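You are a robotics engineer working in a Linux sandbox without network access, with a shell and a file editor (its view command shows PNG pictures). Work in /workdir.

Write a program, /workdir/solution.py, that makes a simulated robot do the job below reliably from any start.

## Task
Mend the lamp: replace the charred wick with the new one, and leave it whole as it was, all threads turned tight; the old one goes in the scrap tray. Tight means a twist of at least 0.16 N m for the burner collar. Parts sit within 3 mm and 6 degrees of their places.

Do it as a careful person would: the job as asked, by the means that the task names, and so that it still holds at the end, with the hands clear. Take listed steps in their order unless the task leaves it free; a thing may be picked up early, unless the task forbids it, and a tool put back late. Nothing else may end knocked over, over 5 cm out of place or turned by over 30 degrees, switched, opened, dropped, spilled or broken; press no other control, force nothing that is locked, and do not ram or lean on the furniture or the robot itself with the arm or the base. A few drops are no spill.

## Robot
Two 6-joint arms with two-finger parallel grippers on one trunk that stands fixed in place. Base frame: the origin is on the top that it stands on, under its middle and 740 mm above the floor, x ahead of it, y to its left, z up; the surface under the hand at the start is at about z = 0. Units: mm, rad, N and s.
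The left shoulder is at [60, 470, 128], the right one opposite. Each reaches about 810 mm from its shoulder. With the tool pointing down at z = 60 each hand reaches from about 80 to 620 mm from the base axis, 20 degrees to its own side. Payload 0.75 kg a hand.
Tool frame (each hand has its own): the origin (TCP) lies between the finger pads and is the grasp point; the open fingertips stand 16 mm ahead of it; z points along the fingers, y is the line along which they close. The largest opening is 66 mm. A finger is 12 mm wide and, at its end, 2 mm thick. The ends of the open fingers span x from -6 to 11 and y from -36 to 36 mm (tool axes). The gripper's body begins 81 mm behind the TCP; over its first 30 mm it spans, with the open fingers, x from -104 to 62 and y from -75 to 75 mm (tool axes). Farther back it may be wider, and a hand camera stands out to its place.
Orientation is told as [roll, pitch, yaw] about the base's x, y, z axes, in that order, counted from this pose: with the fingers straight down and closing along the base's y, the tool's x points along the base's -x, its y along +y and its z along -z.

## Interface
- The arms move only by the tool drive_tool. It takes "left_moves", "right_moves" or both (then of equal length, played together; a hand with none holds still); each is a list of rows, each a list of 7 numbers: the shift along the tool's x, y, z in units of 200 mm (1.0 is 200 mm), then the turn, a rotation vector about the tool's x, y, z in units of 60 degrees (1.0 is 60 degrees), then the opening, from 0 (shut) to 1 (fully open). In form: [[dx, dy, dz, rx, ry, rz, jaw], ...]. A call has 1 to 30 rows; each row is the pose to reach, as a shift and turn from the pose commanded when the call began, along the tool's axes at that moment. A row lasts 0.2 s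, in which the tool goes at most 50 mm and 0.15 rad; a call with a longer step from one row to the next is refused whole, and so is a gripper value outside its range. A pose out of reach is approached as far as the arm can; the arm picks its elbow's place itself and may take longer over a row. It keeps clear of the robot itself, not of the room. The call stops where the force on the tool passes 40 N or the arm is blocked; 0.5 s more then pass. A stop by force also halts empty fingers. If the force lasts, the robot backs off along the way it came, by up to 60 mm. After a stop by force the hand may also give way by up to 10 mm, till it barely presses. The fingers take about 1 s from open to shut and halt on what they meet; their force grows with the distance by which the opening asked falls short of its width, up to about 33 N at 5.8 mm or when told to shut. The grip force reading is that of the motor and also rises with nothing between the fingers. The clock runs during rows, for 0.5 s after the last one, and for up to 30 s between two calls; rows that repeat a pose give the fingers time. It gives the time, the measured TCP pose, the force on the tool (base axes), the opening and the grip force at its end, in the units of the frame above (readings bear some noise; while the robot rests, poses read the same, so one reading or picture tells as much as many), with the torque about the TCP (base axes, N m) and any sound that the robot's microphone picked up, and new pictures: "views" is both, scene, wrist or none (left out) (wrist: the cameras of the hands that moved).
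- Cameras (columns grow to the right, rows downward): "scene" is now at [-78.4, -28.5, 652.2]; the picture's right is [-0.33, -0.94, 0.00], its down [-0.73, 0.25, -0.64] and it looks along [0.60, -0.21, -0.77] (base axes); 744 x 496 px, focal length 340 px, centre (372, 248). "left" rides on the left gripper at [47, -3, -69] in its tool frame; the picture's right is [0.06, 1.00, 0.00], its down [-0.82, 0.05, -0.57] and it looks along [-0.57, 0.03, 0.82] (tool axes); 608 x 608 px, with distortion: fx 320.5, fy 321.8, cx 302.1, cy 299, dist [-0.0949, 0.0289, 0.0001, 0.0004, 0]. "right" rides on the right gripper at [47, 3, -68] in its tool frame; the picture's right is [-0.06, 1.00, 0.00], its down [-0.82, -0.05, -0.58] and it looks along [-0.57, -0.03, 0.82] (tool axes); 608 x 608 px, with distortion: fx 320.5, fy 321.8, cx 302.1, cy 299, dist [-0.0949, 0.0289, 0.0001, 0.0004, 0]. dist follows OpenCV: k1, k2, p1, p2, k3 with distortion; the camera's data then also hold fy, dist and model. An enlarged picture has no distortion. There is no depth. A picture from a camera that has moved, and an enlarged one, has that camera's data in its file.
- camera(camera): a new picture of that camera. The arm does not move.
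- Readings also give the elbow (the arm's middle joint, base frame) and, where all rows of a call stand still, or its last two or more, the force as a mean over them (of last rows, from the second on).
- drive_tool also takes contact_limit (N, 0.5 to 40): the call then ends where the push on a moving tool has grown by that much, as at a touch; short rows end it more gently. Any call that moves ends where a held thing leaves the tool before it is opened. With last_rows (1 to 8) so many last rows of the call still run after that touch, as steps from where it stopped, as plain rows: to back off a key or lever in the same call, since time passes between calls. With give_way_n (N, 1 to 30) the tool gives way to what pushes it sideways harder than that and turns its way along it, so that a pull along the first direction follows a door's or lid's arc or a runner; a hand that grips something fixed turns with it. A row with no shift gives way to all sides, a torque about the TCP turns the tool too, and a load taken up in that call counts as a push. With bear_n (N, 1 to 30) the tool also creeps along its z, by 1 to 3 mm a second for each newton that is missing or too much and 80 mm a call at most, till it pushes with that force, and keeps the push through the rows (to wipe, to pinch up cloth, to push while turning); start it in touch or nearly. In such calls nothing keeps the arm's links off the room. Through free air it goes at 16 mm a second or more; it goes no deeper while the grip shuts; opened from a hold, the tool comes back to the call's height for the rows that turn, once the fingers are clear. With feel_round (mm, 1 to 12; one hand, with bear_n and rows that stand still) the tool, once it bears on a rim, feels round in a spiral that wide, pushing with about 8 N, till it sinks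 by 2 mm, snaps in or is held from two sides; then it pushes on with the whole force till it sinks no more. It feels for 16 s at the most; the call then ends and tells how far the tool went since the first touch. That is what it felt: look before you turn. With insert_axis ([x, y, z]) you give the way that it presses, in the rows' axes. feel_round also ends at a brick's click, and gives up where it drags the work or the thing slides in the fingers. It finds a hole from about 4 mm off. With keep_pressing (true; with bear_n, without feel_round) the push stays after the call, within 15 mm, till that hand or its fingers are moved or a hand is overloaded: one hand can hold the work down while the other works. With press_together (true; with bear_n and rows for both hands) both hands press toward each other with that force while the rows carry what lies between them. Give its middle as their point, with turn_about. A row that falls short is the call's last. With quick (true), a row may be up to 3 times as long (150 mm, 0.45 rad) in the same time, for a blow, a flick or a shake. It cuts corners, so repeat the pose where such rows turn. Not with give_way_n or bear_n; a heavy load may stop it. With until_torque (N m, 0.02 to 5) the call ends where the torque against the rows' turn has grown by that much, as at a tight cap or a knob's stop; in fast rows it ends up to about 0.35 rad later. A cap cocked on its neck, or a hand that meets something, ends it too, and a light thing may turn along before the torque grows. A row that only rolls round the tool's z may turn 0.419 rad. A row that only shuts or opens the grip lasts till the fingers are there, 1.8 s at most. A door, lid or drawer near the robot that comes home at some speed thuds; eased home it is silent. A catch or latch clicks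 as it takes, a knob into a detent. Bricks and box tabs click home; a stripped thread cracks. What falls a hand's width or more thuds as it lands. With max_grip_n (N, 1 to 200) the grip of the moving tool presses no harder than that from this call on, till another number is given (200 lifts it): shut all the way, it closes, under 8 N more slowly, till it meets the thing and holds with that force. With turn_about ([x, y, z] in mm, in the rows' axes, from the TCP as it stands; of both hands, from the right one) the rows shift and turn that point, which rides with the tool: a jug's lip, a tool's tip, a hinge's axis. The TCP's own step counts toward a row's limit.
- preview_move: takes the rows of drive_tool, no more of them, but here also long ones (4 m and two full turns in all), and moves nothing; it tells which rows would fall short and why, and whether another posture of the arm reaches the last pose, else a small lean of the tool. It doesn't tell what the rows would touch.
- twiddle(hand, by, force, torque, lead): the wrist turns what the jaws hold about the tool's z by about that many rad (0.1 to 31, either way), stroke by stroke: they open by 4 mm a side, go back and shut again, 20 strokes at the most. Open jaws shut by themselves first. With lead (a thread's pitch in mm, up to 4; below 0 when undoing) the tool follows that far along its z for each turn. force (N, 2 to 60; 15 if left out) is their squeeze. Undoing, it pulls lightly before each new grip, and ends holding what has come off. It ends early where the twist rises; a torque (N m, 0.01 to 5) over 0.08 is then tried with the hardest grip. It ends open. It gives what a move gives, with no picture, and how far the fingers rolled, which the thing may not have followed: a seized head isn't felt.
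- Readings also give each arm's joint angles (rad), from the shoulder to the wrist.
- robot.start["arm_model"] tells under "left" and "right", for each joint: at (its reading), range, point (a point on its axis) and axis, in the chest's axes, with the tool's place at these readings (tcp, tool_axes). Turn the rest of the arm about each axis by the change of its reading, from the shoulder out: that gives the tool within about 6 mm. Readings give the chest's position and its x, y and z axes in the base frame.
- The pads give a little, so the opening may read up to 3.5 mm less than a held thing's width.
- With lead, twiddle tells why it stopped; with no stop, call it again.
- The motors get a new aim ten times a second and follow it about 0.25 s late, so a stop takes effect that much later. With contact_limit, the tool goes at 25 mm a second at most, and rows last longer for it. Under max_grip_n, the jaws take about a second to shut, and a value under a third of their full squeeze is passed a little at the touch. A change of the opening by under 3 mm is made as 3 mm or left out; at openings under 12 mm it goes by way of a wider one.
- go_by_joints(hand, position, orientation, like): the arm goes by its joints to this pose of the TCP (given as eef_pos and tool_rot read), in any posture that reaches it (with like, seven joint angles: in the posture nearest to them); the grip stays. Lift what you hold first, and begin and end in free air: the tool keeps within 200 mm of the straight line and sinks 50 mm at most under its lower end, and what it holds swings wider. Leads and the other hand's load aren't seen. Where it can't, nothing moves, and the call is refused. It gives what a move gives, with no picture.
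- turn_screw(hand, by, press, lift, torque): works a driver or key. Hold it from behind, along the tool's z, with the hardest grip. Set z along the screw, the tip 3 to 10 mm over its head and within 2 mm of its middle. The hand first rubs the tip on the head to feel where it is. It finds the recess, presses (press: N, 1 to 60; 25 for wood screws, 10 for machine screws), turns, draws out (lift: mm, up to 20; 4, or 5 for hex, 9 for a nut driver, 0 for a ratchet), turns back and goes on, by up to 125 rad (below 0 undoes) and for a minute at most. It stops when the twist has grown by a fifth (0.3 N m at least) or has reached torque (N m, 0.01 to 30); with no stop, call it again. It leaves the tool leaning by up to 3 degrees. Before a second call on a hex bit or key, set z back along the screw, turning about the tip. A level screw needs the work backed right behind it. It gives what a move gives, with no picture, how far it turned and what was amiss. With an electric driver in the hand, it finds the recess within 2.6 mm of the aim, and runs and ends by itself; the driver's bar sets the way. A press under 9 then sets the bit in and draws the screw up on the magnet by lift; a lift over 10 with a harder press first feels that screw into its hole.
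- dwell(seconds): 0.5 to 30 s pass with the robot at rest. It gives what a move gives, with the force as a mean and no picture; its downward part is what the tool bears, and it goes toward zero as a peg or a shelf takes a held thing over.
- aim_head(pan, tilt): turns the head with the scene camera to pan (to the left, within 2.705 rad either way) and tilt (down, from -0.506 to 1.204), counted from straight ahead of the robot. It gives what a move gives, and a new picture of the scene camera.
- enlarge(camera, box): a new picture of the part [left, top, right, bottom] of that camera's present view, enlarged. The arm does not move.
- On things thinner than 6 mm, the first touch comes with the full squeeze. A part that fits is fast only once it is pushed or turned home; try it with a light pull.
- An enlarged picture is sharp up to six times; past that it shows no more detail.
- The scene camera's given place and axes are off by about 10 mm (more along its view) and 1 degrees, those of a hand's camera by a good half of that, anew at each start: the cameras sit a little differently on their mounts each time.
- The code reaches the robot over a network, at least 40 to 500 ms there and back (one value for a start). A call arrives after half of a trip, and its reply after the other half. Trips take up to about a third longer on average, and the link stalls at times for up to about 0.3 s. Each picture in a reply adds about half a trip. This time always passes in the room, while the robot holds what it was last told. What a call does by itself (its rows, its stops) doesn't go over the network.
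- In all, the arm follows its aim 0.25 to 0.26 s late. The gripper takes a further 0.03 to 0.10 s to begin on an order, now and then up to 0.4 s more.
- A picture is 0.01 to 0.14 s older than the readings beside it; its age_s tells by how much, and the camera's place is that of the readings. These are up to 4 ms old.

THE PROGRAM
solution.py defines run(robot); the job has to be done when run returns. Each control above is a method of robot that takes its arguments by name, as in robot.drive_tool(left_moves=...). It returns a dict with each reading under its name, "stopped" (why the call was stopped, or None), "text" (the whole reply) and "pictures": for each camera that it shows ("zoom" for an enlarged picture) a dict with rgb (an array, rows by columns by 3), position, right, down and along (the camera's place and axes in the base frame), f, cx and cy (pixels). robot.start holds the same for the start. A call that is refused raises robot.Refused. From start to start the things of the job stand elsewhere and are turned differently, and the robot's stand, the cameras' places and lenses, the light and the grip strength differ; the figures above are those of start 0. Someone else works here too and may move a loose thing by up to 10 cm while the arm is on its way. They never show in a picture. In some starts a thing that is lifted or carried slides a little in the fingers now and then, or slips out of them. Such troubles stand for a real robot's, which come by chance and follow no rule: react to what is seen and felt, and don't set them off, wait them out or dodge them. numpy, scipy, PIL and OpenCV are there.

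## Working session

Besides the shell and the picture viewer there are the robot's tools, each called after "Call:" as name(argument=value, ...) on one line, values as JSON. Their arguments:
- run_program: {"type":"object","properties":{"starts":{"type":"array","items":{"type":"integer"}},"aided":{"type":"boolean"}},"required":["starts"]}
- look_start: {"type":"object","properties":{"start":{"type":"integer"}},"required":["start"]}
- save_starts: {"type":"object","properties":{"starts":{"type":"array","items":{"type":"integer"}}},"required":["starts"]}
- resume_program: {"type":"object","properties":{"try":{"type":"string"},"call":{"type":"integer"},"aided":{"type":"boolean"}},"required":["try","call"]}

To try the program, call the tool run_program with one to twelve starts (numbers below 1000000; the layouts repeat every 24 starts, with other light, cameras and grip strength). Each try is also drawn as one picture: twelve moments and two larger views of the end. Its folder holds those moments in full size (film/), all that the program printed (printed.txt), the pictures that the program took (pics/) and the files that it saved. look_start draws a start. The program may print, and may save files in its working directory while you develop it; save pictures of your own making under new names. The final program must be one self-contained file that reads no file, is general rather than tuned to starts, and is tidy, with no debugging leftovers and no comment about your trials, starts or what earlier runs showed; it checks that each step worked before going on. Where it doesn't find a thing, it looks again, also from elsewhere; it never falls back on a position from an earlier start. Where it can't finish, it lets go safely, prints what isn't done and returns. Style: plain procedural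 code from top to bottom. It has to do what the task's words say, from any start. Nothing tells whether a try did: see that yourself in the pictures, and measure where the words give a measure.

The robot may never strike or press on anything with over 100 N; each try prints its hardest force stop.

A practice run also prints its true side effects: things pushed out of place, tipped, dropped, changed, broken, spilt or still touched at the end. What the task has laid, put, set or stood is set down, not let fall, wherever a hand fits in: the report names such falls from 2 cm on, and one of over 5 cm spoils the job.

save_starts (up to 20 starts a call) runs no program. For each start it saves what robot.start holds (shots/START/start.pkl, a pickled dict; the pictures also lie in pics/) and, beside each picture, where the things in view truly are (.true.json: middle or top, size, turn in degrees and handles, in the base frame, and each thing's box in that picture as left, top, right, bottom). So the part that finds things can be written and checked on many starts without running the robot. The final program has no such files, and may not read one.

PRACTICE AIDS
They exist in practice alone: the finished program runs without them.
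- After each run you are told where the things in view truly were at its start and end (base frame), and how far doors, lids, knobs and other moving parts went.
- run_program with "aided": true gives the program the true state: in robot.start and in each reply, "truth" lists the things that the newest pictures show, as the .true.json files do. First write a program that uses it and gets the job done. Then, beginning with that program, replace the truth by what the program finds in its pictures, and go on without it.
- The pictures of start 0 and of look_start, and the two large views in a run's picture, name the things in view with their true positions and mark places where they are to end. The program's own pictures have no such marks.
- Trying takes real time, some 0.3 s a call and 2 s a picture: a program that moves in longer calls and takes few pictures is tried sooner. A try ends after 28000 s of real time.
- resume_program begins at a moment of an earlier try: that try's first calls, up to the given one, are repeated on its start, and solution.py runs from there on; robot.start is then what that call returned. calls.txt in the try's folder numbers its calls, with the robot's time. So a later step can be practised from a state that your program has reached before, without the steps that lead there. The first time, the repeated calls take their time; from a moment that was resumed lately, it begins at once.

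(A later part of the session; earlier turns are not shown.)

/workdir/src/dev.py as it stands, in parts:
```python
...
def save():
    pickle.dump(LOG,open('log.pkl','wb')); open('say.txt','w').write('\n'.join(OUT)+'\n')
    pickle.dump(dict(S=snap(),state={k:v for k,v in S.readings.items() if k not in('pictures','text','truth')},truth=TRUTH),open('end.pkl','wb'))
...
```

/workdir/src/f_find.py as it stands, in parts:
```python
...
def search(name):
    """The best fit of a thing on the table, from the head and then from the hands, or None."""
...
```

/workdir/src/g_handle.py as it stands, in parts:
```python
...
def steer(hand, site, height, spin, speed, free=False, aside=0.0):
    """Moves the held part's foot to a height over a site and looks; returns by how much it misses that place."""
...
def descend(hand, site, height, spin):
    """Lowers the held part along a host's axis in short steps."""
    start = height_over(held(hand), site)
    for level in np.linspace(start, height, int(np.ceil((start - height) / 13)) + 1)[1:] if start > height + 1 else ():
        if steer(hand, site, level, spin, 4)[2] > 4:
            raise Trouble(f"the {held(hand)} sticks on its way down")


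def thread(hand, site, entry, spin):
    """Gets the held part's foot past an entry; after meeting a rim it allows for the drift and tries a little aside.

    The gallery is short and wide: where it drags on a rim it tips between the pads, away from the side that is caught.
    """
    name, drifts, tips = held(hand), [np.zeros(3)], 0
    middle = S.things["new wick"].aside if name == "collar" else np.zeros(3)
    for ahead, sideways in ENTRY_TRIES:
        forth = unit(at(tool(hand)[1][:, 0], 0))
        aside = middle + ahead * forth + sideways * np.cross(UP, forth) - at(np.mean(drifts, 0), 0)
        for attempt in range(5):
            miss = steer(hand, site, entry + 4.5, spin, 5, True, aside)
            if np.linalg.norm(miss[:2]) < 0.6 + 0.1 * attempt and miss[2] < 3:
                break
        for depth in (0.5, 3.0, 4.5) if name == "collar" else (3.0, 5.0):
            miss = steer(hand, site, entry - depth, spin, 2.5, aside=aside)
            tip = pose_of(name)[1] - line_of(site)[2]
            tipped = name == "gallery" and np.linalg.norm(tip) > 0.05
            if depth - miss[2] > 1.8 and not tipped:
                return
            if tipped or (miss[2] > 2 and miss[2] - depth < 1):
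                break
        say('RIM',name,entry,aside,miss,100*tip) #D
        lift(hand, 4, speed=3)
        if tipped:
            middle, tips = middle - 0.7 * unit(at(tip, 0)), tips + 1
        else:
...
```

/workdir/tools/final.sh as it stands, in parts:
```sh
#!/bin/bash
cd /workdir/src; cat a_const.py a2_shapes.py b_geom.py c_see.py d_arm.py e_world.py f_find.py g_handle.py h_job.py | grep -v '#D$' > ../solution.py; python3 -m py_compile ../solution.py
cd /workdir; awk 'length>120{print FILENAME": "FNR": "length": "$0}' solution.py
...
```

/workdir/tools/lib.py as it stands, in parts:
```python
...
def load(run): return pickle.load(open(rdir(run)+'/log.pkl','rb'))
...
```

```bash
cd /workdir; cp old/solution_run039.py solution.py; grep -c RIM runs/040_*/say.txt; grep -hE "RIM" runs/040_*/say.txt | cut -c1-130; echo; n=$(grep -n "TROUBLE" runs/040_start136/say.txt | head -1 | cut -d: -f1); sed -n "$((n-30)),$((n+3))p" runs/040_start136/say.txt | grep -v " host " | cut -c1-150
```

```text
runs/040_start131/say.txt:1
runs/040_start132/say.txt:2
runs/040_start133/say.txt:0
runs/040_start134/say.txt:0
runs/040_start136/say.txt:1
[655 1045s] RIM chimney 123 [0. 0. 0.] [ 0.1 -0.2 2.1] [ 0.  0.1 -0. ]
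[376 688s] RIM collar 126 [ 0.3 -0.5 0. ] [0.5 0.6 2.4] [ 0.2 0.2 -0. ]
[649 1128s] RIM chimney 123 [0. 0. 0.] [ 0.8 -2.1 3.1] [-0.4 0.6 -0. ]
[681 1244s] RIM gallery 131 [0. 0. 0.] [ 0.5 -0.5 3.3] [-0.3 0.4 -0. ]

[604 1102s] load gallery q 0.55/0.68 [-0. 0. 0.] 0.0  w 56.70 [251.5 98.3 166.1] true [258 105 165] y-65 t0
[604 1102s] steer gallery 164.50 miss [-0.1 1.3 1.8] [252.  97.2 186.4] F [-2.5 6. -4. ] Tz 0.04 spin 2.9 lag 2 w 56.70 13.80
[606 1105s] load gallery q 0.56/0.68 [-0.1 -0.  0.2] 0.0  w 56.70 [252.  97.3 164.1] true [258 104 163] y-65 t0
[606 1105s] steer gallery 164.50 miss [ 0.3 0.4 -0. ] [252.6 96.1 184.3] F [-1.2 3.8 -3.6] Tz 0.00 spin 2.9 lag 2 w 56.70 13.30
[608 1108s] load gallery q 0.54/0.68 [-0.1 0.  0.1] 0.1  w 56.70 [252.  96.6 157. ] true [258 103 156] y-64 t0
[608 1108s] steer gallery 157.00 miss [ 0.3 -0.7 0.1] [252.5 95.6 177.3] F [-1.9 2.7 -1.3] Tz 0.02 spin 2.6 lag 6 w 56.70 13.50
[610 1113s] load gallery q 0.60/0.68 [-0.1 0.  0.5] 0.3  w 56.70 [250.9 96.5 150.1] true [257 103 149] y-65 t0
[610 1113s] steer gallery 149.07 miss [-0.6 -0.3 0.7] [251.4 95.5 170.4] F [ 1. -2.2 0.3] Tz -0.04 spin 3.1 lag -2 w 56.70 14.40
[612 1116s] load gallery q 0.59/0.68 [-0.1 0.1 0.2] 0.3  w 56.70 [251.2 97. 140.2] true [258 104 139] y-65 t0
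[612 1116s] steer gallery 141.00 miss [-0.7 0.2 -1.1] [251.8 95.9 160.5] F [ 2.4 -4.8 -1.2] Tz 0.00 spin 3.1 lag -3 w 56.70 13.80
[614 1119s] load gallery q 0.58/0.68 [-0.1 0.1 0.3] 0.5  w 56.70 [250.9 97.5 135. ] true [257 104 134] y-65 t0
[614 1119s] steer gallery 135.50 miss [-1.  1. -0.9] [251.5 96.3 155.3] F [-0.5 1.3 -2.9] Tz -0.01 spin 3.1 lag -2 w 56.70 13.70
[616 1122s] load gallery q 0.59/0.68 [-0.1 0.1 0.3] 0.3  w 56.70 [252.  95.9 137.5] true [258 103 137] y-65 t0
[616 1122s] steer gallery 135.50 miss [-0.1 -0.8 1.5] [252.5 94.8 157.8] F [ 1.7 -3.  0.9] Tz 0.01 spin 2.9 lag -2 w 56.70 13.40
[618 1125s] load gallery q 0.57/0.68 [-0.1 0.1 0.5] 0.5  w 56.70 [252.4 96.8 136.3] true [259 104 135] y-65 t0
[618 1125s] steer gallery 135.50 miss [ 0.5 -0.  0. ] [253.  95.6 156.5] F [ 0.9 -2.4 -0.6] Tz -0.01 spin 3.1 lag -5 w 56.70 13.70
[620 1129s] load gallery q 0.59/0.68 [-0.1 0.1 0.3] 0.6  w 56.70 [251.4 96.3 129.3] true [257 103 128] y-65 t0
[620 1129s] steer gallery 128.00 miss [-0.8 0.1 0.8] [251.9 95.2 149.6] F [-2.2 4.2 -3.7] Tz -0.02 spin 2.6 lag 3 w 56.70 13.50
[622 1132s] load gallery q 0.60/0.68 [ 1.5 0.2 -0.1] 9.1 SLID w 56.70 [252.4 95.1 126.3] true [259 102 122] y-63 t8
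[622 1132s] steer gallery 118.92 miss [ 0. -0.1 6.7] [252.8 94.1 146.5] F [ 1.5 -2.6 7.4] Tz 0.03 spin 2.4 lag 5 w 56.70 13.70
[622 1132s] TROUBLE the gallery sticks on its way down
[624 1135s] load gallery q 0.59/0.68 [0. 0. 0.3] 0.5  w 56.70 [252.  96.3 126.3] true [259 102 122] y-63 t8
[626 1140s] load gallery q 0.56/0.68 [-0.1 -0.2 -0.2] 0.9  w 56.70 [251.2 96.3 184.3] true [259 101 179] y-63 t8
[628 1147s] load gallery q 0.71/0.68 [-0.5 -0.1 0.4] 1.2  w 56.70 [ 99.6 177.2 50.3] true [106 185  50] y-83 t1
```

```bash
cd /workdir; n=$(grep -n "TROUBLE" runs/040_start136/say.txt | sed -n 2p | cut -d: -f1); sed -n "$((n-40)),$((n+6))p" runs/040_start136/say.txt | grep -v " host " | cut -c1-150; echo; grep -hE "steer (new wick|collar)" runs/040_*/say.txt | python3 -c "
import sys,re,collections
d=collections.defaultdict(list)
for l in sys.stdin:
    m=re.search(r'steer (new wick|collar) ([\d.]+) miss \[(.*?)\]',l)
    if m and 94<=float(m[2])<=122: d[m[1]].append(float(m[3].split()[2]))
for k,v in d.items(): print(k,sorted(v))"
```

```text
[677 1238s] load gallery q 0.60/0.68 [-0.  0.1 -0. ] 0.2  w 57.30 [252.2 95.9 135.6] true [258 103 135] y-33 t0
[677 1238s] steer gallery 135.50 miss [ 0.1 -0.6 -0.5] [252.2 95.5 154.2] F [-0.2 -2.3 -2. ] Tz 0.04 spin 2.9 lag 0 w 57.30 14.00
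[679 1241s] load gallery q 0.58/0.68 [0.1 0.1 0. ] 2.3 SLID w 57.30 [252.6 95.6 130.1] true [259 102 128] y-33 t2
[679 1241s] steer gallery 128.00 miss [ 0.5 -0.4 1.2] [252.5 95.2 148.6] F [-0.3 0.2 -0.8] Tz 0.00 spin 2.7 lag 3 w 57.30 13.90
[681 1244s] load gallery q 0.56/0.68 [ 0.1 -0.1 -0.2] 1.5  w 57.30 [252.7 95.7 130.2] true [259 103 129] y-34 t1
[681 1244s] steer gallery 126.00 miss [ 0.5 -0.5 3.3] [252.3 95.9 148.8] F [ 1.3 -0.7 1.4] Tz -0.03 spin 3.2 lag -1 w 57.30 14.00
[681 1244s] RIM gallery 131 [0. 0. 0.] [ 0.5 -0.5 3.3] [-0.3 0.4 -0. ]
[684 1250s] load gallery q 0.58/0.68 [ 0.1 -0.1 -0. ] 1.6  w 57.30 [251.7 95.8 137.1] true [258 103 136] y-34 t1
[684 1250s] steer gallery 135.50 miss [-0.1 -0.4 0.7] [251.4 96. 155.7] F [ 0.4 -1.7 -1.2] Tz 0.00 spin 3.4 lag -4 w 57.30 13.70
[686 1254s] load gallery q 0.58/0.68 [ 0.1 -0.1 -0.1] 1.6  w 57.30 [251.9 96. 129.7] true [258 103 129] y-33 t1
[686 1254s] steer gallery 128.00 miss [-0. -0.3 1.2] [251.6 96.2 148.2] F [-0.6 0.9 -2.5] Tz 0.00 spin 3.1 lag 2 w 57.30 13.50
[688 1257s] load gallery q 0.57/0.68 [0.1 0. 0.3] 2.0 SLID w 57.30 [252.5 96. 120.8] true [258 103 119] y-34 t1
[688 1257s] steer gallery 119.09 miss [ 0.3 -0.2 0.6] [252.2 96.2 139.4] F [ 1.5 -0.6 -0.2] Tz -0.03 spin 3.4 lag -3 w 57.30 14.10
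[690 1261s] load gallery q 0.62/0.68 [ 0.1 -0. -0.2] 0.1  w 57.30 [251.7 96.5 109.8] true [257 104 109] y-33 t1
[690 1261s] steer gallery 109.00 miss [-0.7 0.5 -0. ] [251.2 97.2 128.6] F [-0.8 2.3 -2.9] Tz 0.01 spin 3.4 lag 2 w 57.30 14.00
[692 1264s] load gallery q 0.63/0.68 [ 0. -0. 0.] 0.2  w 57.30 [252.3 96. 106.1] true [258 104 105] y-34 t1
[692 1264s] steer gallery 104 miss [-0.3 0.4 1. ] [251.8 96.7 125. ] F [-2.1 4.1 -2.2] Tz -0.02 spin 3.6 lag -2 w 57.30 14.30
[694 1267s] load gallery q 0.54/0.68 [-0. -0.1 0.1] 0.5  w 57.30 [252.8 95.2 102.2] true [258 103 102] y-34 t0
[694 1267s] steer gallery 101 miss [ 0.3 -0.6 0.2] [252.3 95.8 121.1] F [ 0.8 -2.2 -0.2] Tz 0.01 spin 3.7 lag -2 w 57.30 13.70
[696 1270s] load gallery q 0.57/0.68 [-0. -0.1 0.1] 0.4  w 57.30 [253.1 95.3 100.9] true [259 103 101] y-33 t1
[696 1270s] steer gallery 99 miss [ 0.6 -0.5 1.3] [252.6 96.1 119.8] F [ 1.8 -3.2 2.3] Tz -0.01 spin 3.5 lag 2 w 57.30 13.40
[698 1274s] load gallery q 0.58/0.68 [-0.1 -0.1 0.1] 0.2  w 57.30 [253.1 95.  99.2] true [259 103  99] y-34 t0
[698 1274s] steer gallery 97 miss [ 0.6 -0.6 1.4] [252.5 95.7 118.1] F [-1.3 1.5 -0.9] Tz 0.00 spin 3.5 lag 0 w 57.30 14.10
[700 1277s] load gallery q 0.59/0.68 [ 0.1 -0.1 0.1] 0.5  w 57.30 [253.3 95.2 99.3] true [259 103  99] y-34 t0
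[700 1277s] steer gallery 95 miss [ 0.6 -0.6 3.3] [252.8 95.9 118.2] F [-2.4 5.  1.8] Tz 0.01 spin 3.4 lag 2 w 57.30 13.80
[704 1284s] find left lamp 0.65 [-0.5 0.4 -0.9] [252.9 96.3  0.1] 0.31 true [258 104   0] y-69 t0
[704 1284s] PUT gallery lamp true [259 103  99] y-33 t0 true [258 104   0] y-69 t0
[704 1284s] TROUBLE the gallery doesn't sit as it should on the lamp
[709 1295s] find left lamp 0.65 [ 0.3 -0.5 0.6] [253.3 95.7  0.7] 0.40 true [258 104   0] y-69 t0
[711 1301s] find left lamp 0.66 [ 0.2 -0.1 -0.4] [253.5 95.6  0.4] 0.23 true [258 104   0] y-69 t0

new wick [-4.1, -2.1, -1.8, -1.4, -0.4, -0.3, 0.0, 0.2, 0.4, 0.5, 0.6, 0.6, 1.5, 2.9, 3.2]
collar [-1.3, -0.6, -0.3, -0.2, -0.1, 0.0, 0.5, 0.5, 0.6, 0.8, 0.9, 1.0, 1.0, 1.2, 1.8]
```

```bash
cd /workdir; sed -n '/^def learn_lead/,/^def rest/p' src/d_arm.py | head -130; python3 - <<'P'
import json,glob,re
import numpy as np
np.set_printoptions(suppress=True,precision=1)
for s in (133,134):
    fs=sorted(glob.glob(f'runs/039_start{s}/pics/*_left.json')+glob.glob(f'runs/039_start{s}/pics/*_right.json'))
    print(s,len(fs)); 
    j=json.load(open(fs[5])); print(list(j))
P
```

```text
def learn_lead(hand):
    """Learns from the last free move how far each joint stays behind its aim."""
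    arm = S.arm[hand]
    if arm.lesson is None:
        return
    (start, way, aim), arm.lesson = arm.lesson, None
    arm.doubt += np.diag([1.0, 0.2, 0, 0]) * (0.0003 + 0.003 * np.linalg.norm((arm.q - start)[1:3])) ** 2
    for j in np.flatnonzero(way):
        row = lead_terms(arm.q, way)[j]
        stuck = abs(arm.q[j] - start[j]) < 0.0007
        surprise = np.clip(aim[j] - arm.q[j] + stuck * way[j] * 0.001 - row @ arm.lead[j], -0.012, 0.012)
        gain = arm.doubt[j] @ row / (row @ arm.doubt[j] @ row + 0.002 ** 2)
        arm.lead[j] += gain * surprise
        arm.doubt[j] -= np.outer(gain, row @ arm.doubt[j])
    arm.lead[:, 1] = np.maximum(arm.lead[:, 1], 0.3 * LEAD[:, 1])


def follow(hand, path, free=True):
    """Drives through joint readings, each joint's aim set ahead by its lead.

    At the end a small roll makes the robot take up the last aim exactly; then the leads are eased, lest a joint creep.
    """
    learn_lead(hand)
    arm = S.arm[hand]
    start, q, aims, way = arm.q, arm.q, [], np.zeros(6)
    for target in path:
        moving = np.abs(target - q) > 0.001
        way, q = np.where(moving, np.sign(target - q), way), np.where(moving, target, q)
        aims.append(q + (lead_terms(q, way) * arm.lead).sum(1))
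    last, eased = aims[-1], q + (lead_terms(q, np.zeros(6)) * arm.lead).sum(1)
    send(hand, aims + [last + 0.015 * np.eye(6)[5], last, last, eased])
    arm.lesson = (start, way, last) if free else None


def shares(size, speed):
    """How much of a move is done after each row, eased at both ends."""
    count = int(np.ceil(size / speed)) + 2
    pace = np.minimum(1, np.minimum(np.arange(count) + 1, count - np.arange(count)) / 3)
    return np.cumsum(pace) / pace.sum()


def move(hand, pose, speed=12.0, free=True):
    """Moves straight to a nearby pose at a speed in mm a row."""
    (p0, axes0), (p1, axes1) = tool(hand), pose
    swing = rotvec(axes1 @ axes0.T)
    path = [joints_for(hand, p0 + share * (p1 - p0), turn(share * swing) @ axes0)
            for share in shares(max(np.linalg.norm(p1 - p0), 100 * np.linalg.norm(swing)), speed)]
    if np.linalg.norm(true_pose(hand, path[-1])[0] - p1) > 2 or path[-1][4] > 2.19:
        raise Trouble(f"the {hand} arm can't reach {np.round(p1)}")
    follow(hand, path, free)


def lift(hand, by, speed=6.0):
    """Moves straight up by a height, or as far as the arm reaches."""
    p, axes = tool(hand)
    while by > 20 and not reachable(hand, p + UP * by, axes):
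        by -= 5
    if by > 0:
        move(hand, (p + UP * by, axes), speed)


def set_jaws(hand, opening, force=None):
    learn_lead(hand)
    arm = S.arm[hand]
    arm.jaw = float(np.clip(opening / FULL_OPEN, 0, 1))
    send(hand, [arm.aim], **({} if force is None else {"max_grip_n": force}))


def in_world(hand, pic):
    """A hand camera's picture with the camera's true pose, the tool's pose and the fingers' mask."""
    position, axes = nominal_mount(hand)
    read_axes = camera_axes(pic) @ axes.T
    q = inverse(hand, pic["position"] - read_axes @ position, read_axes)
    p, tool_axes = true_pose(hand, q)
    position, axes = S.arm[hand].mount
    pic = placed(prepared(pic), p + tool_axes @ position, tool_axes @ axes)
    return dict(pic, q=q, tool=(p, tool_axes), fingers=finger_mask(pic, p, tool_axes, width(hand)))


def look(hand):
    """A new picture; its camera's place also gives the joints more finely than their own readings."""
    pic = in_world(hand, command("camera", camera=hand)["pictures"][hand])
    S.arm[hand].q = pic["q"]
    S.arm[hand].biases.append(pic["q"] - read_joints(hand))
    return pic


def calibrate_mount(hand):
    """Finds how the camera sits on the hand from a picture of the open fingers, if need be over other ground."""
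    guesses = [(0, 0, 0), (9, 0, 0), (-9, 0, 0), (0, 0, 9), (0, 0, -9), (0, 7, 0), (0, -7, 0)]
    for least in (0.6, 0.5, 0.4):
        pic = prepared(command("camera", camera=hand)["pictures"][hand])
        quality, *mount = max((fit_mount(hand, pic, width(hand), guess) for guess in guesses), key=lambda fit: fit[0])
        say('mount',hand,quality) #D
        if quality > least:
            S.arm[hand].mount = mount
            return
        rest(hand)
    raise Trouble(f"the {hand} hand's camera doesn't show its fingers")


def add_sight(hand, pic, fit, lamp):
    """Learns the arm's errors anew from all its sights of the lamp."""
    arm, (p, axes) = S.arm[hand], pic["tool"]
    arm.sights.append((pic["q"], axes.T @ (fit.o + 70 * fit.a - p), axes.T @ fit.a, at(lamp, 70)))
    usual = np.array([0, 0, 0, 0, 0, 0, 0.002, 0.008, 0, 0])
    spread = np.array([0.025, 0.015, 0.015, 0.06, 0.035, 0.05, 0.003, 0.006, 12, 12])

    def misfit(x):
        errors, rows = usual + x * spread, [x]
        for q, middle, axis, place in arm.sights:
            p, axes = true_pose(hand, q, errors)
            rows += [(p + axes @ middle - place) / 0.5, (axes @ axis)[:2] / 0.004]
        return np.concatenate(rows)

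    best = least_squares(misfit, (arm.errors - usual) / spread, loss="soft_l1", f_scale=2.5)
    arm.errors = usual + best.x * spread
133 233
['position', 'right', 'down', 'along', 'f', 'cx', 'cy', 'fy', 'dist', 'model', 'age_s']
134 262
['position', 'right', 'down', 'along', 'f', 'cx', 'cy', 'fy', 'dist', 'model', 'age_s']
```

```bash
cd /workdir; python3 - <<'P'
import json,glob,re,os
import numpy as np
np.set_printoptions(suppress=True,precision=1)
for s,lamp in ((133,(331,61)),(134,(250,40)),(132,(207,104))):
    fs=sorted(glob.glob(f'runs/039_start{s}/pics/*_left.json')+glob.glob(f'runs/039_start{s}/pics/*_right.json'),key=lambda f:int(os.path.basename(f).split('_')[0]))
    out=[]
    for f in fs:
        j=json.load(open(f)); n=int(os.path.basename(f).split('_')[0]); h=f.split('_')[-1][0]
        if 250<n<470:
            near=np.hypot(j['position'][0]-lamp[0],j['position'][1]-lamp[1])<75
            out.append(f"{n}{h}:{j['position'][2]:.0f}" if near else '.')
    print(s,' '.join(out))
P
```

```text
133 251l:176 274l:178 277l:184 279l:184 281l:248 . . . . . . . . . . . . . . . . . . . . . . . . . . . . . . . . . . . . . . . . . . . . . 395l:264 396l:264 398l:254 400l:249 402l:248 404l:240 406l:231 408l:219 410l:209 412l:196 414l:191 416l:189 418l:187 421l:186 425l:227 . . . . . 440l:246 441l:246 443l:232 445l:220 447l:216 449l:214 451l:214 453l:214 455l:215 457l:211 459l:209 461l:196 463l:184 465l:181 467l:177
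134 271l:178 274l:184 277l:184 279l:248 . . . . . . . . . . . . 312r:267 315r:213 317r:190 319r:190 321r:191 323r:191 325r:269 . . . . . . . . . . . 353r:265 354r:265 356r:256 358r:251 360r:251 362r:250 364r:253 367r:252 369r:242 371r:232 373r:222 375r:210 377r:199 379r:193 381r:191 383r:189 385r:188 387r:188 392r:228 . . . . . . 409l:247 410l:247 412l:231 414l:220 416l:216 418l:216 420l:216 422l:218 424l:212 426l:210 428l:214 431l:214 433l:259 . . . . . . . . . . . . 466l:246 467l:246 469l:233
132 254l:174 276l:175 280l:183 282l:183 284l:245 . . . . . . . . . . . . . . . . . . . . . . . . . . . . . 356l:248 357l:249 359l:241 . . 366l:235 368l:235 . . . . . . . . . . . . . . . . . 409l:245 410l:245 412l:233 414l:220 416l:214 418l:215 420l:211 422l:210 425l:216 427l:215 429l:212 431l:208 434l:199 436l:199 438l:238 . . . . . . . . . . . .
```

```bash
cd /workdir; python3 - <<'P'
import json,glob,os
import numpy as np
from PIL import Image, ImageDraw
np.set_printoptions(suppress=True,precision=2)
rows=[(134,(422,424,426,428)),(132,(429,431,434,436))]
M=Image.new('RGB',(4*330,2*330))
for r,(s,ns) in enumerate(rows):
    for c,n in enumerate(ns):
        f=f'runs/039_start{s}/pics/{n}_left'
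        j=json.load(open(f+'.json')); print(s,n,np.array(j['position']),np.array(j['along']))
        im=Image.open(f+'.png').convert('RGB').crop((130,110,480,460)).resize((330,330),Image.LANCZOS)
        ImageDraw.Draw(im).text((3,3),f'{s}:{n}',fill=(255,0,255)); M.paste(im,(c*330,r*330))
M.save('view/a.png')
P
sed -n 424,434p runs/039_start134/calls.txt; sed -n 429,439p runs/039_start132/calls.txt
```

```text
134 422 [226.7  78.5 217.8] [ 0.32 -0.48 -0.82]
134 424 [225.6  78.6 211.7] [ 0.32 -0.48 -0.82]
134 426 [226.1  77.5 209.6] [ 0.32 -0.48 -0.82]
134 428 [229.7  65.7 214.4] [ 0.29 -0.35 -0.89]
132 429 [186.5 145.  212.1] [ 0.26 -0.51 -0.82]
132 431 [186.4 144.8 208.5] [ 0.26 -0.51 -0.82]
132 434 [183.5 156.7 198.8] [ 0.29 -0.64 -0.71]
132 436 [183.7 156.7 198.7] [ 0.29 -0.64 -0.71]
424 665.0 s drive_tool
425 665.1 s camera
426 667.6 s drive_tool
427 667.7 s camera
428 669.9 s drive_tool
429 669.9 s camera
430 672.1 s drive_tool
431 672.1 s camera
432 674.3 s drive_tool
433 674.4 s camera
434 676.8 s drive_tool
429 791.2 s drive_tool
430 791.5 s camera
431 794.0 s drive_tool
432 794.4 s camera
433 796.9 s drive_tool
434 797.2 s camera
435 800.1 s drive_tool
436 800.4 s camera
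437 803.1 s drive_tool
438 803.4 s camera
439 806.1 s drive_tool
```

View /workdir/view/a.png

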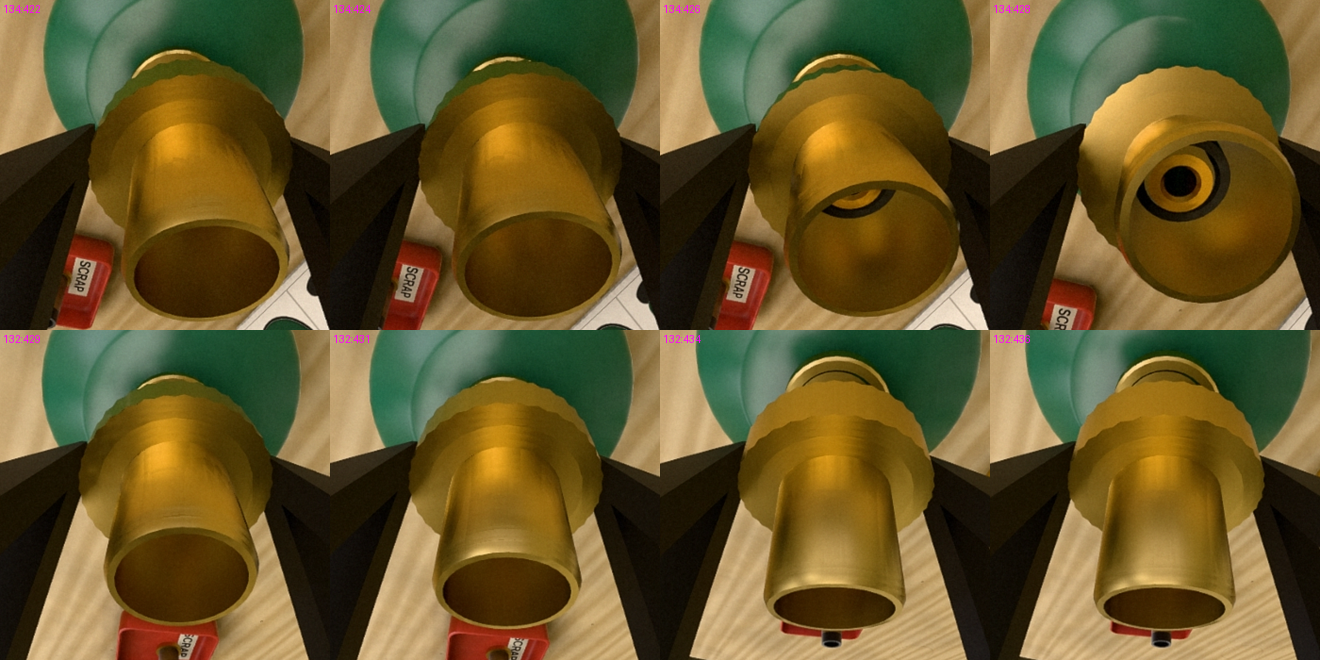

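```bash
cd /workdir; python3 - <<'P'
import json,glob,re,os
import numpy as np
for s,lamp in ((133,(331,61)),(131,(255,101)),(136,(259,101))):
    fs=sorted(glob.glob(f'runs/039_start{s}/pics/*_left.json')+glob.glob(f'runs/039_start{s}/pics/*_right.json'),key=lambda f:int(os.path.basename(f).split('_')[0]))
    out=[]
    for f in fs:
        j=json.load(open(f)); n=int(os.path.basename(f).split('_')[0]); h=f.split('_')[-1][0]
        if 300<n<(400 if s!=136 else 480):
            near=np.hypot(j['position'][0]-lamp[0],j['position'][1]-lamp[1])<110
            out.append(f"{n}{h}:{j['position'][2]:.1f}" if near else '.')
    print(s,' '.join(out))
P
sed -n 22,29p src/a2_shapes.py
grep -hE "load collar|steer collar" runs/040_*/say.txt runs/035_*/say.txt | python3 -c "
import sys,re
prev=None;v=[]
for l in sys.stdin:
    m=re.search(r'load collar q ([\d.]+)/([\d.]+) \[.*?\] ([\d.]+) .* t(\d+)',l)
    if m: prev=m; continue
    m=re.search(r'steer collar ([\d.]+) ',l)
    if m and 120<float(m[1])<127 and prev: v.append((float(prev[3]),int(prev[4])))
print(sorted(v))"
```

```text
133 . . . . . 312r:342.6 . 317r:252.8 319r:198.2 321r:174.6 323r:174.5 326r:248.0 . . . . . . . . . . . . 355r:248.1 356r:248.1 359r:246.1 362r:246.3 . . . . . . . . . . . 395l:263.8 396l:263.7 398l:254.1
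131 . . 307r:246.7 309r:189.7 311r:172.7 313r:173.0 315r:171.6 317r:172.1 319r:249.3 . . . . . . . . . . . . . . . . 359l:266.8 360l:266.8 362l:258.1 364l:254.6 366l:253.6 368l:253.8 370l:253.5 372l:248.8 375l:253.1 378l:245.6 380l:236.7 382l:227.8 384l:217.0 386l:205.8 388l:201.2 390l:196.8 392l:196.4 395l:196.6 397l:266.9
136 301l:174.3 323l:174.1 325l:174.0 329l:179.3 331l:179.4 333l:245.6 . . . . . . . . . . . 364r:248.7 366r:197.0 368r:176.0 370r:176.2 373r:250.3 . . . . . . . . . . . . . . 407l:277.8 408l:278.0 411l:274.4 413l:274.2 415l:278.7 . . . . . . . . . . . . . 450l:274.6 451l:274.6 453l:264.6 455l:259.7 458l:258.7 460l:259.0 462l:259.2 464l:251.0 466l:239.8 468l:228.4 470l:219.7 472l:208.4 474l:204.1 476l:202.0 478l:199.0
# The loose parts: where they are held (height, width) when upright, on their side and upside down; the squeeze; the
# hand's pitches that suit; their height when seated on the lamp; the heights at which their foot has to find its way
# over or into something; the leans from which they right themselves on the table; and their lean on their side.
WICK = SimpleNamespace(holds=((43, 24), (43, 24), (30, 24)), force=12, pitches=(0, 15, 30),
                       seat=85, entries=(141,), leans=(0, 7, 14), side=94)
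PARTS = {
    "old wick": WICK,
    "new wick": WICK,
[(0.1, 0), (0.1, 0), (0.1, 0), (0.1, 1), (0.1, 1), (0.1, 1), (0.2, 0), (0.3, 0), (0.3, 0), (0.3, 1), (0.7, 1), (0.7, 1), (0.7, 2), (1.7, 2), (1.8, 2)]
```

```bash
cd /workdir; python3 - <<'P'
from PIL import Image, ImageDraw
ns=(386,388,390,392)
M=Image.new('RGB',(4*330,330))
for c,n in enumerate(ns):
    im=Image.open(f'runs/039_start131/pics/{n}_left.png').convert('RGB').crop((170,90,440,360)).resize((330,330),Image.LANCZOS)
    ImageDraw.Draw(im).text((3,3),f'{n}',fill=(255,0,255)); M.paste(im,(c*330,0))
M.save('view/a.png')
P
grep -n -A8 "^def top_of" src/e_world.py; grep -hE "(load|steer) new wick" runs/040_start131/say.txt | tail -12 | cut -c1-130
```

```text
[332 572s] load new wick q 0.70/0.68 [ 1.  0. -0.6] 1.2  w 24.20 [267.8 86.9 99. ] true [255 101  98] y96 t1
[332 572s] steer new wick 95.00 miss [ 0.2 -0.3 3.2] [267.8 87. 151.5] F [ 1.5 -1.8 0.9] Tz -0.02 spin 0.2 lag 0 w 24.20 12.60
[334 575s] load new wick q 0.70/0.68 [ 0.9 0.1 -0.4] 1.1  w 24.20 [267.4 86.8 91.6] true [255 102  91] y96 t0
[334 575s] steer new wick 90 miss [-0.1 -0.2 0.9] [267.5 86.9 144.2] F [-0.7 0.3 -2.4] Tz 0.01 spin 0.4 lag -3 w 24.20 13.10
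[336 578s] load new wick q 0.71/0.68 [ 0.8 0.1 -0.4] 1.0  w 24.20 [267.9 86.9 89.7] true [255 102  89] y96 t0
[336 578s] steer new wick 87 miss [ 0.4 -0.2 1.7] [267.9 87. 142.3] F [ 1.2 -0.5 -1.3] Tz 0.02 spin 0.2 lag -1 w 24.20 12.30
[338 580s] load new wick q 0.68/0.68 [ 0.8 0. -0.3] 0.9  w 24.20 [267.8 86.9 88.4] true [255 102  88] y96 t0
[338 580s] steer new wick 85 miss [ 0.4 -0.  2.7] [267.7 87.1 140.9] F [-0.4 -0.1 -1.3] Tz -0.02 spin 0.0 lag 3 w 24.20 12.20
[340 583s] load new wick q 0.72/0.68 [ 0.8 0.1 -0.3] 0.9  w 24.20 [267.7 86.8 85.7] true [255 101  85] y96 t1
[340 583s] steer new wick 83 miss [ 0.1 -0.4 2. ] [267.7 86.7 138.3] F [ 1. -3.3 -1.2] Tz 0.04 spin 0.6 lag -8 w 24.20 12.00
[342 585s] load new wick q 0.69/0.68 [ 0.8 0. -0.5] 0.9  w 24.20 [267.9 86.3 85.6] true [255 101  85] y96 t0
[342 585s] steer new wick 81 miss [ 0.5 -1.2 3.8] [267.8 86.6 138.2] F [ 1.3 -2.3 4.2] Tz 0.02 spin 0.3 lag -3 w 24.20 12.50
```

View /workdir/view/a.png

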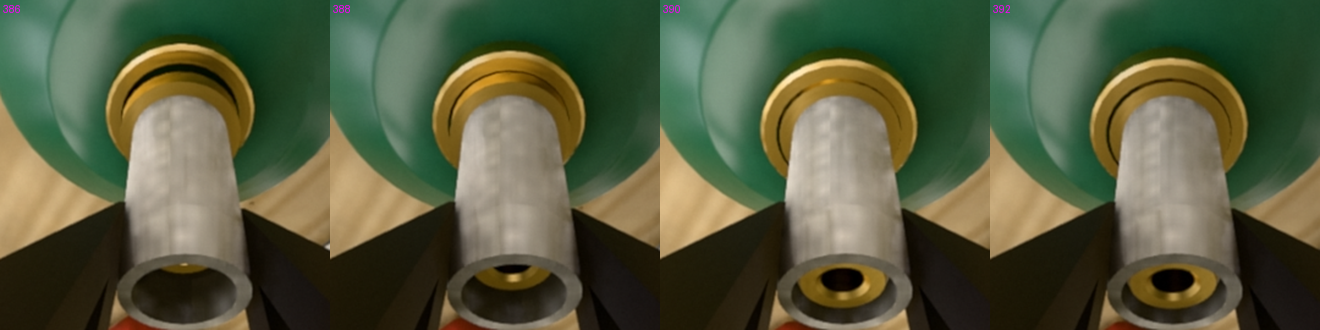

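```bash
cd /workdir; grep -n -A9 "^def top_of" src/*.py | grep -v resume | cut -c1-150; cat > tools/e_last4.py <<'E'
from tools.ed import sub
sub('g_handle.py','''    """Lowers the held part along a host's axis in short steps."""
''','''    """Lowers the held part along a host's axis in short steps; over the host's top a lag is the arm's own."""
''')
sub('g_handle.py','''        if steer(hand, site, level, spin, 4)[2] > 4:
''','''        free = level > site.top + 5
        if steer(hand, site, level, spin, 4, free)[2] > 4 and not free:
''')
sub('g_handle.py','''    The gallery is short and wide: where it drags on a rim it tips between the pads, away from the side that is caught.
''','''    The short and wide parts tip between the pads where they drag on a rim, away from the side that is caught.
''')
sub('g_handle.py','''            tipped = name == "gallery" and np.linalg.norm(tip) > 0.05
''','''            tipped = name in ("collar", "gallery") and np.linalg.norm(tip) > 0.05
''')
E
PYTHONPATH=$PYTHONPATH:. python3 tools/e_last4.py; tools/final.sh | grep -v "undefined top"; diff old/solution_run039.py solution.py; rm -rf old/src11; cp -r src old/src11; cp solution.py old/solution_run041.py
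```

```text
src/f_find.py:238:def top_of(host, without):
src/f_find.py-239-    """The height of a host with all that it bears but one part."""
src/f_find.py-240-    return max(height + SHAPES[shape].top for shape, height in pile(host) if shape != shape_of(without))
src/f_find.py-241-
src/f_find.py-242-
src/f_find.py-243-def note_on_host(name, host, fit):
src/f_find.py-244-    """Notes a part's fitted pose on a host, or its seat if that is where it is; returns whether it is."""
src/f_find.py-245-    seat = PARTS[name].seat if host == "lamp" else BLOCK_SEAT
src/f_find.py-246-    seated = lean(fit.a) < 4 and gap(fit.o, UP) < 3 and seat - 3 < fit.o[2] < seat_of(name, host) + 3
src/f_find.py-247-    if seated:
unused []
1894 lines 
1534c1534
<     """Lowers the held part along a host's axis in short steps."""
---
>     """Lowers the held part along a host's axis in short steps; over the host's top a lag is the arm's own."""
1537c1537,1538
<         if steer(hand, site, level, spin, 4)[2] > 4:
---
>         free = level > site.top + 5
>         if steer(hand, site, level, spin, 4, free)[2] > 4 and not free:
1544c1545
<     The gallery is short and wide: where it drags on a rim it tips between the pads, away from the side that is caught.
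---
>     The short and wide parts tip between the pads where they drag on a rim, away from the side that is caught.
1558c1559
<             tipped = name == "gallery" and np.linalg.norm(tip) > 0.05
---
>             tipped = name in ("collar", "gallery") and np.linalg.norm(tip) > 0.05
```

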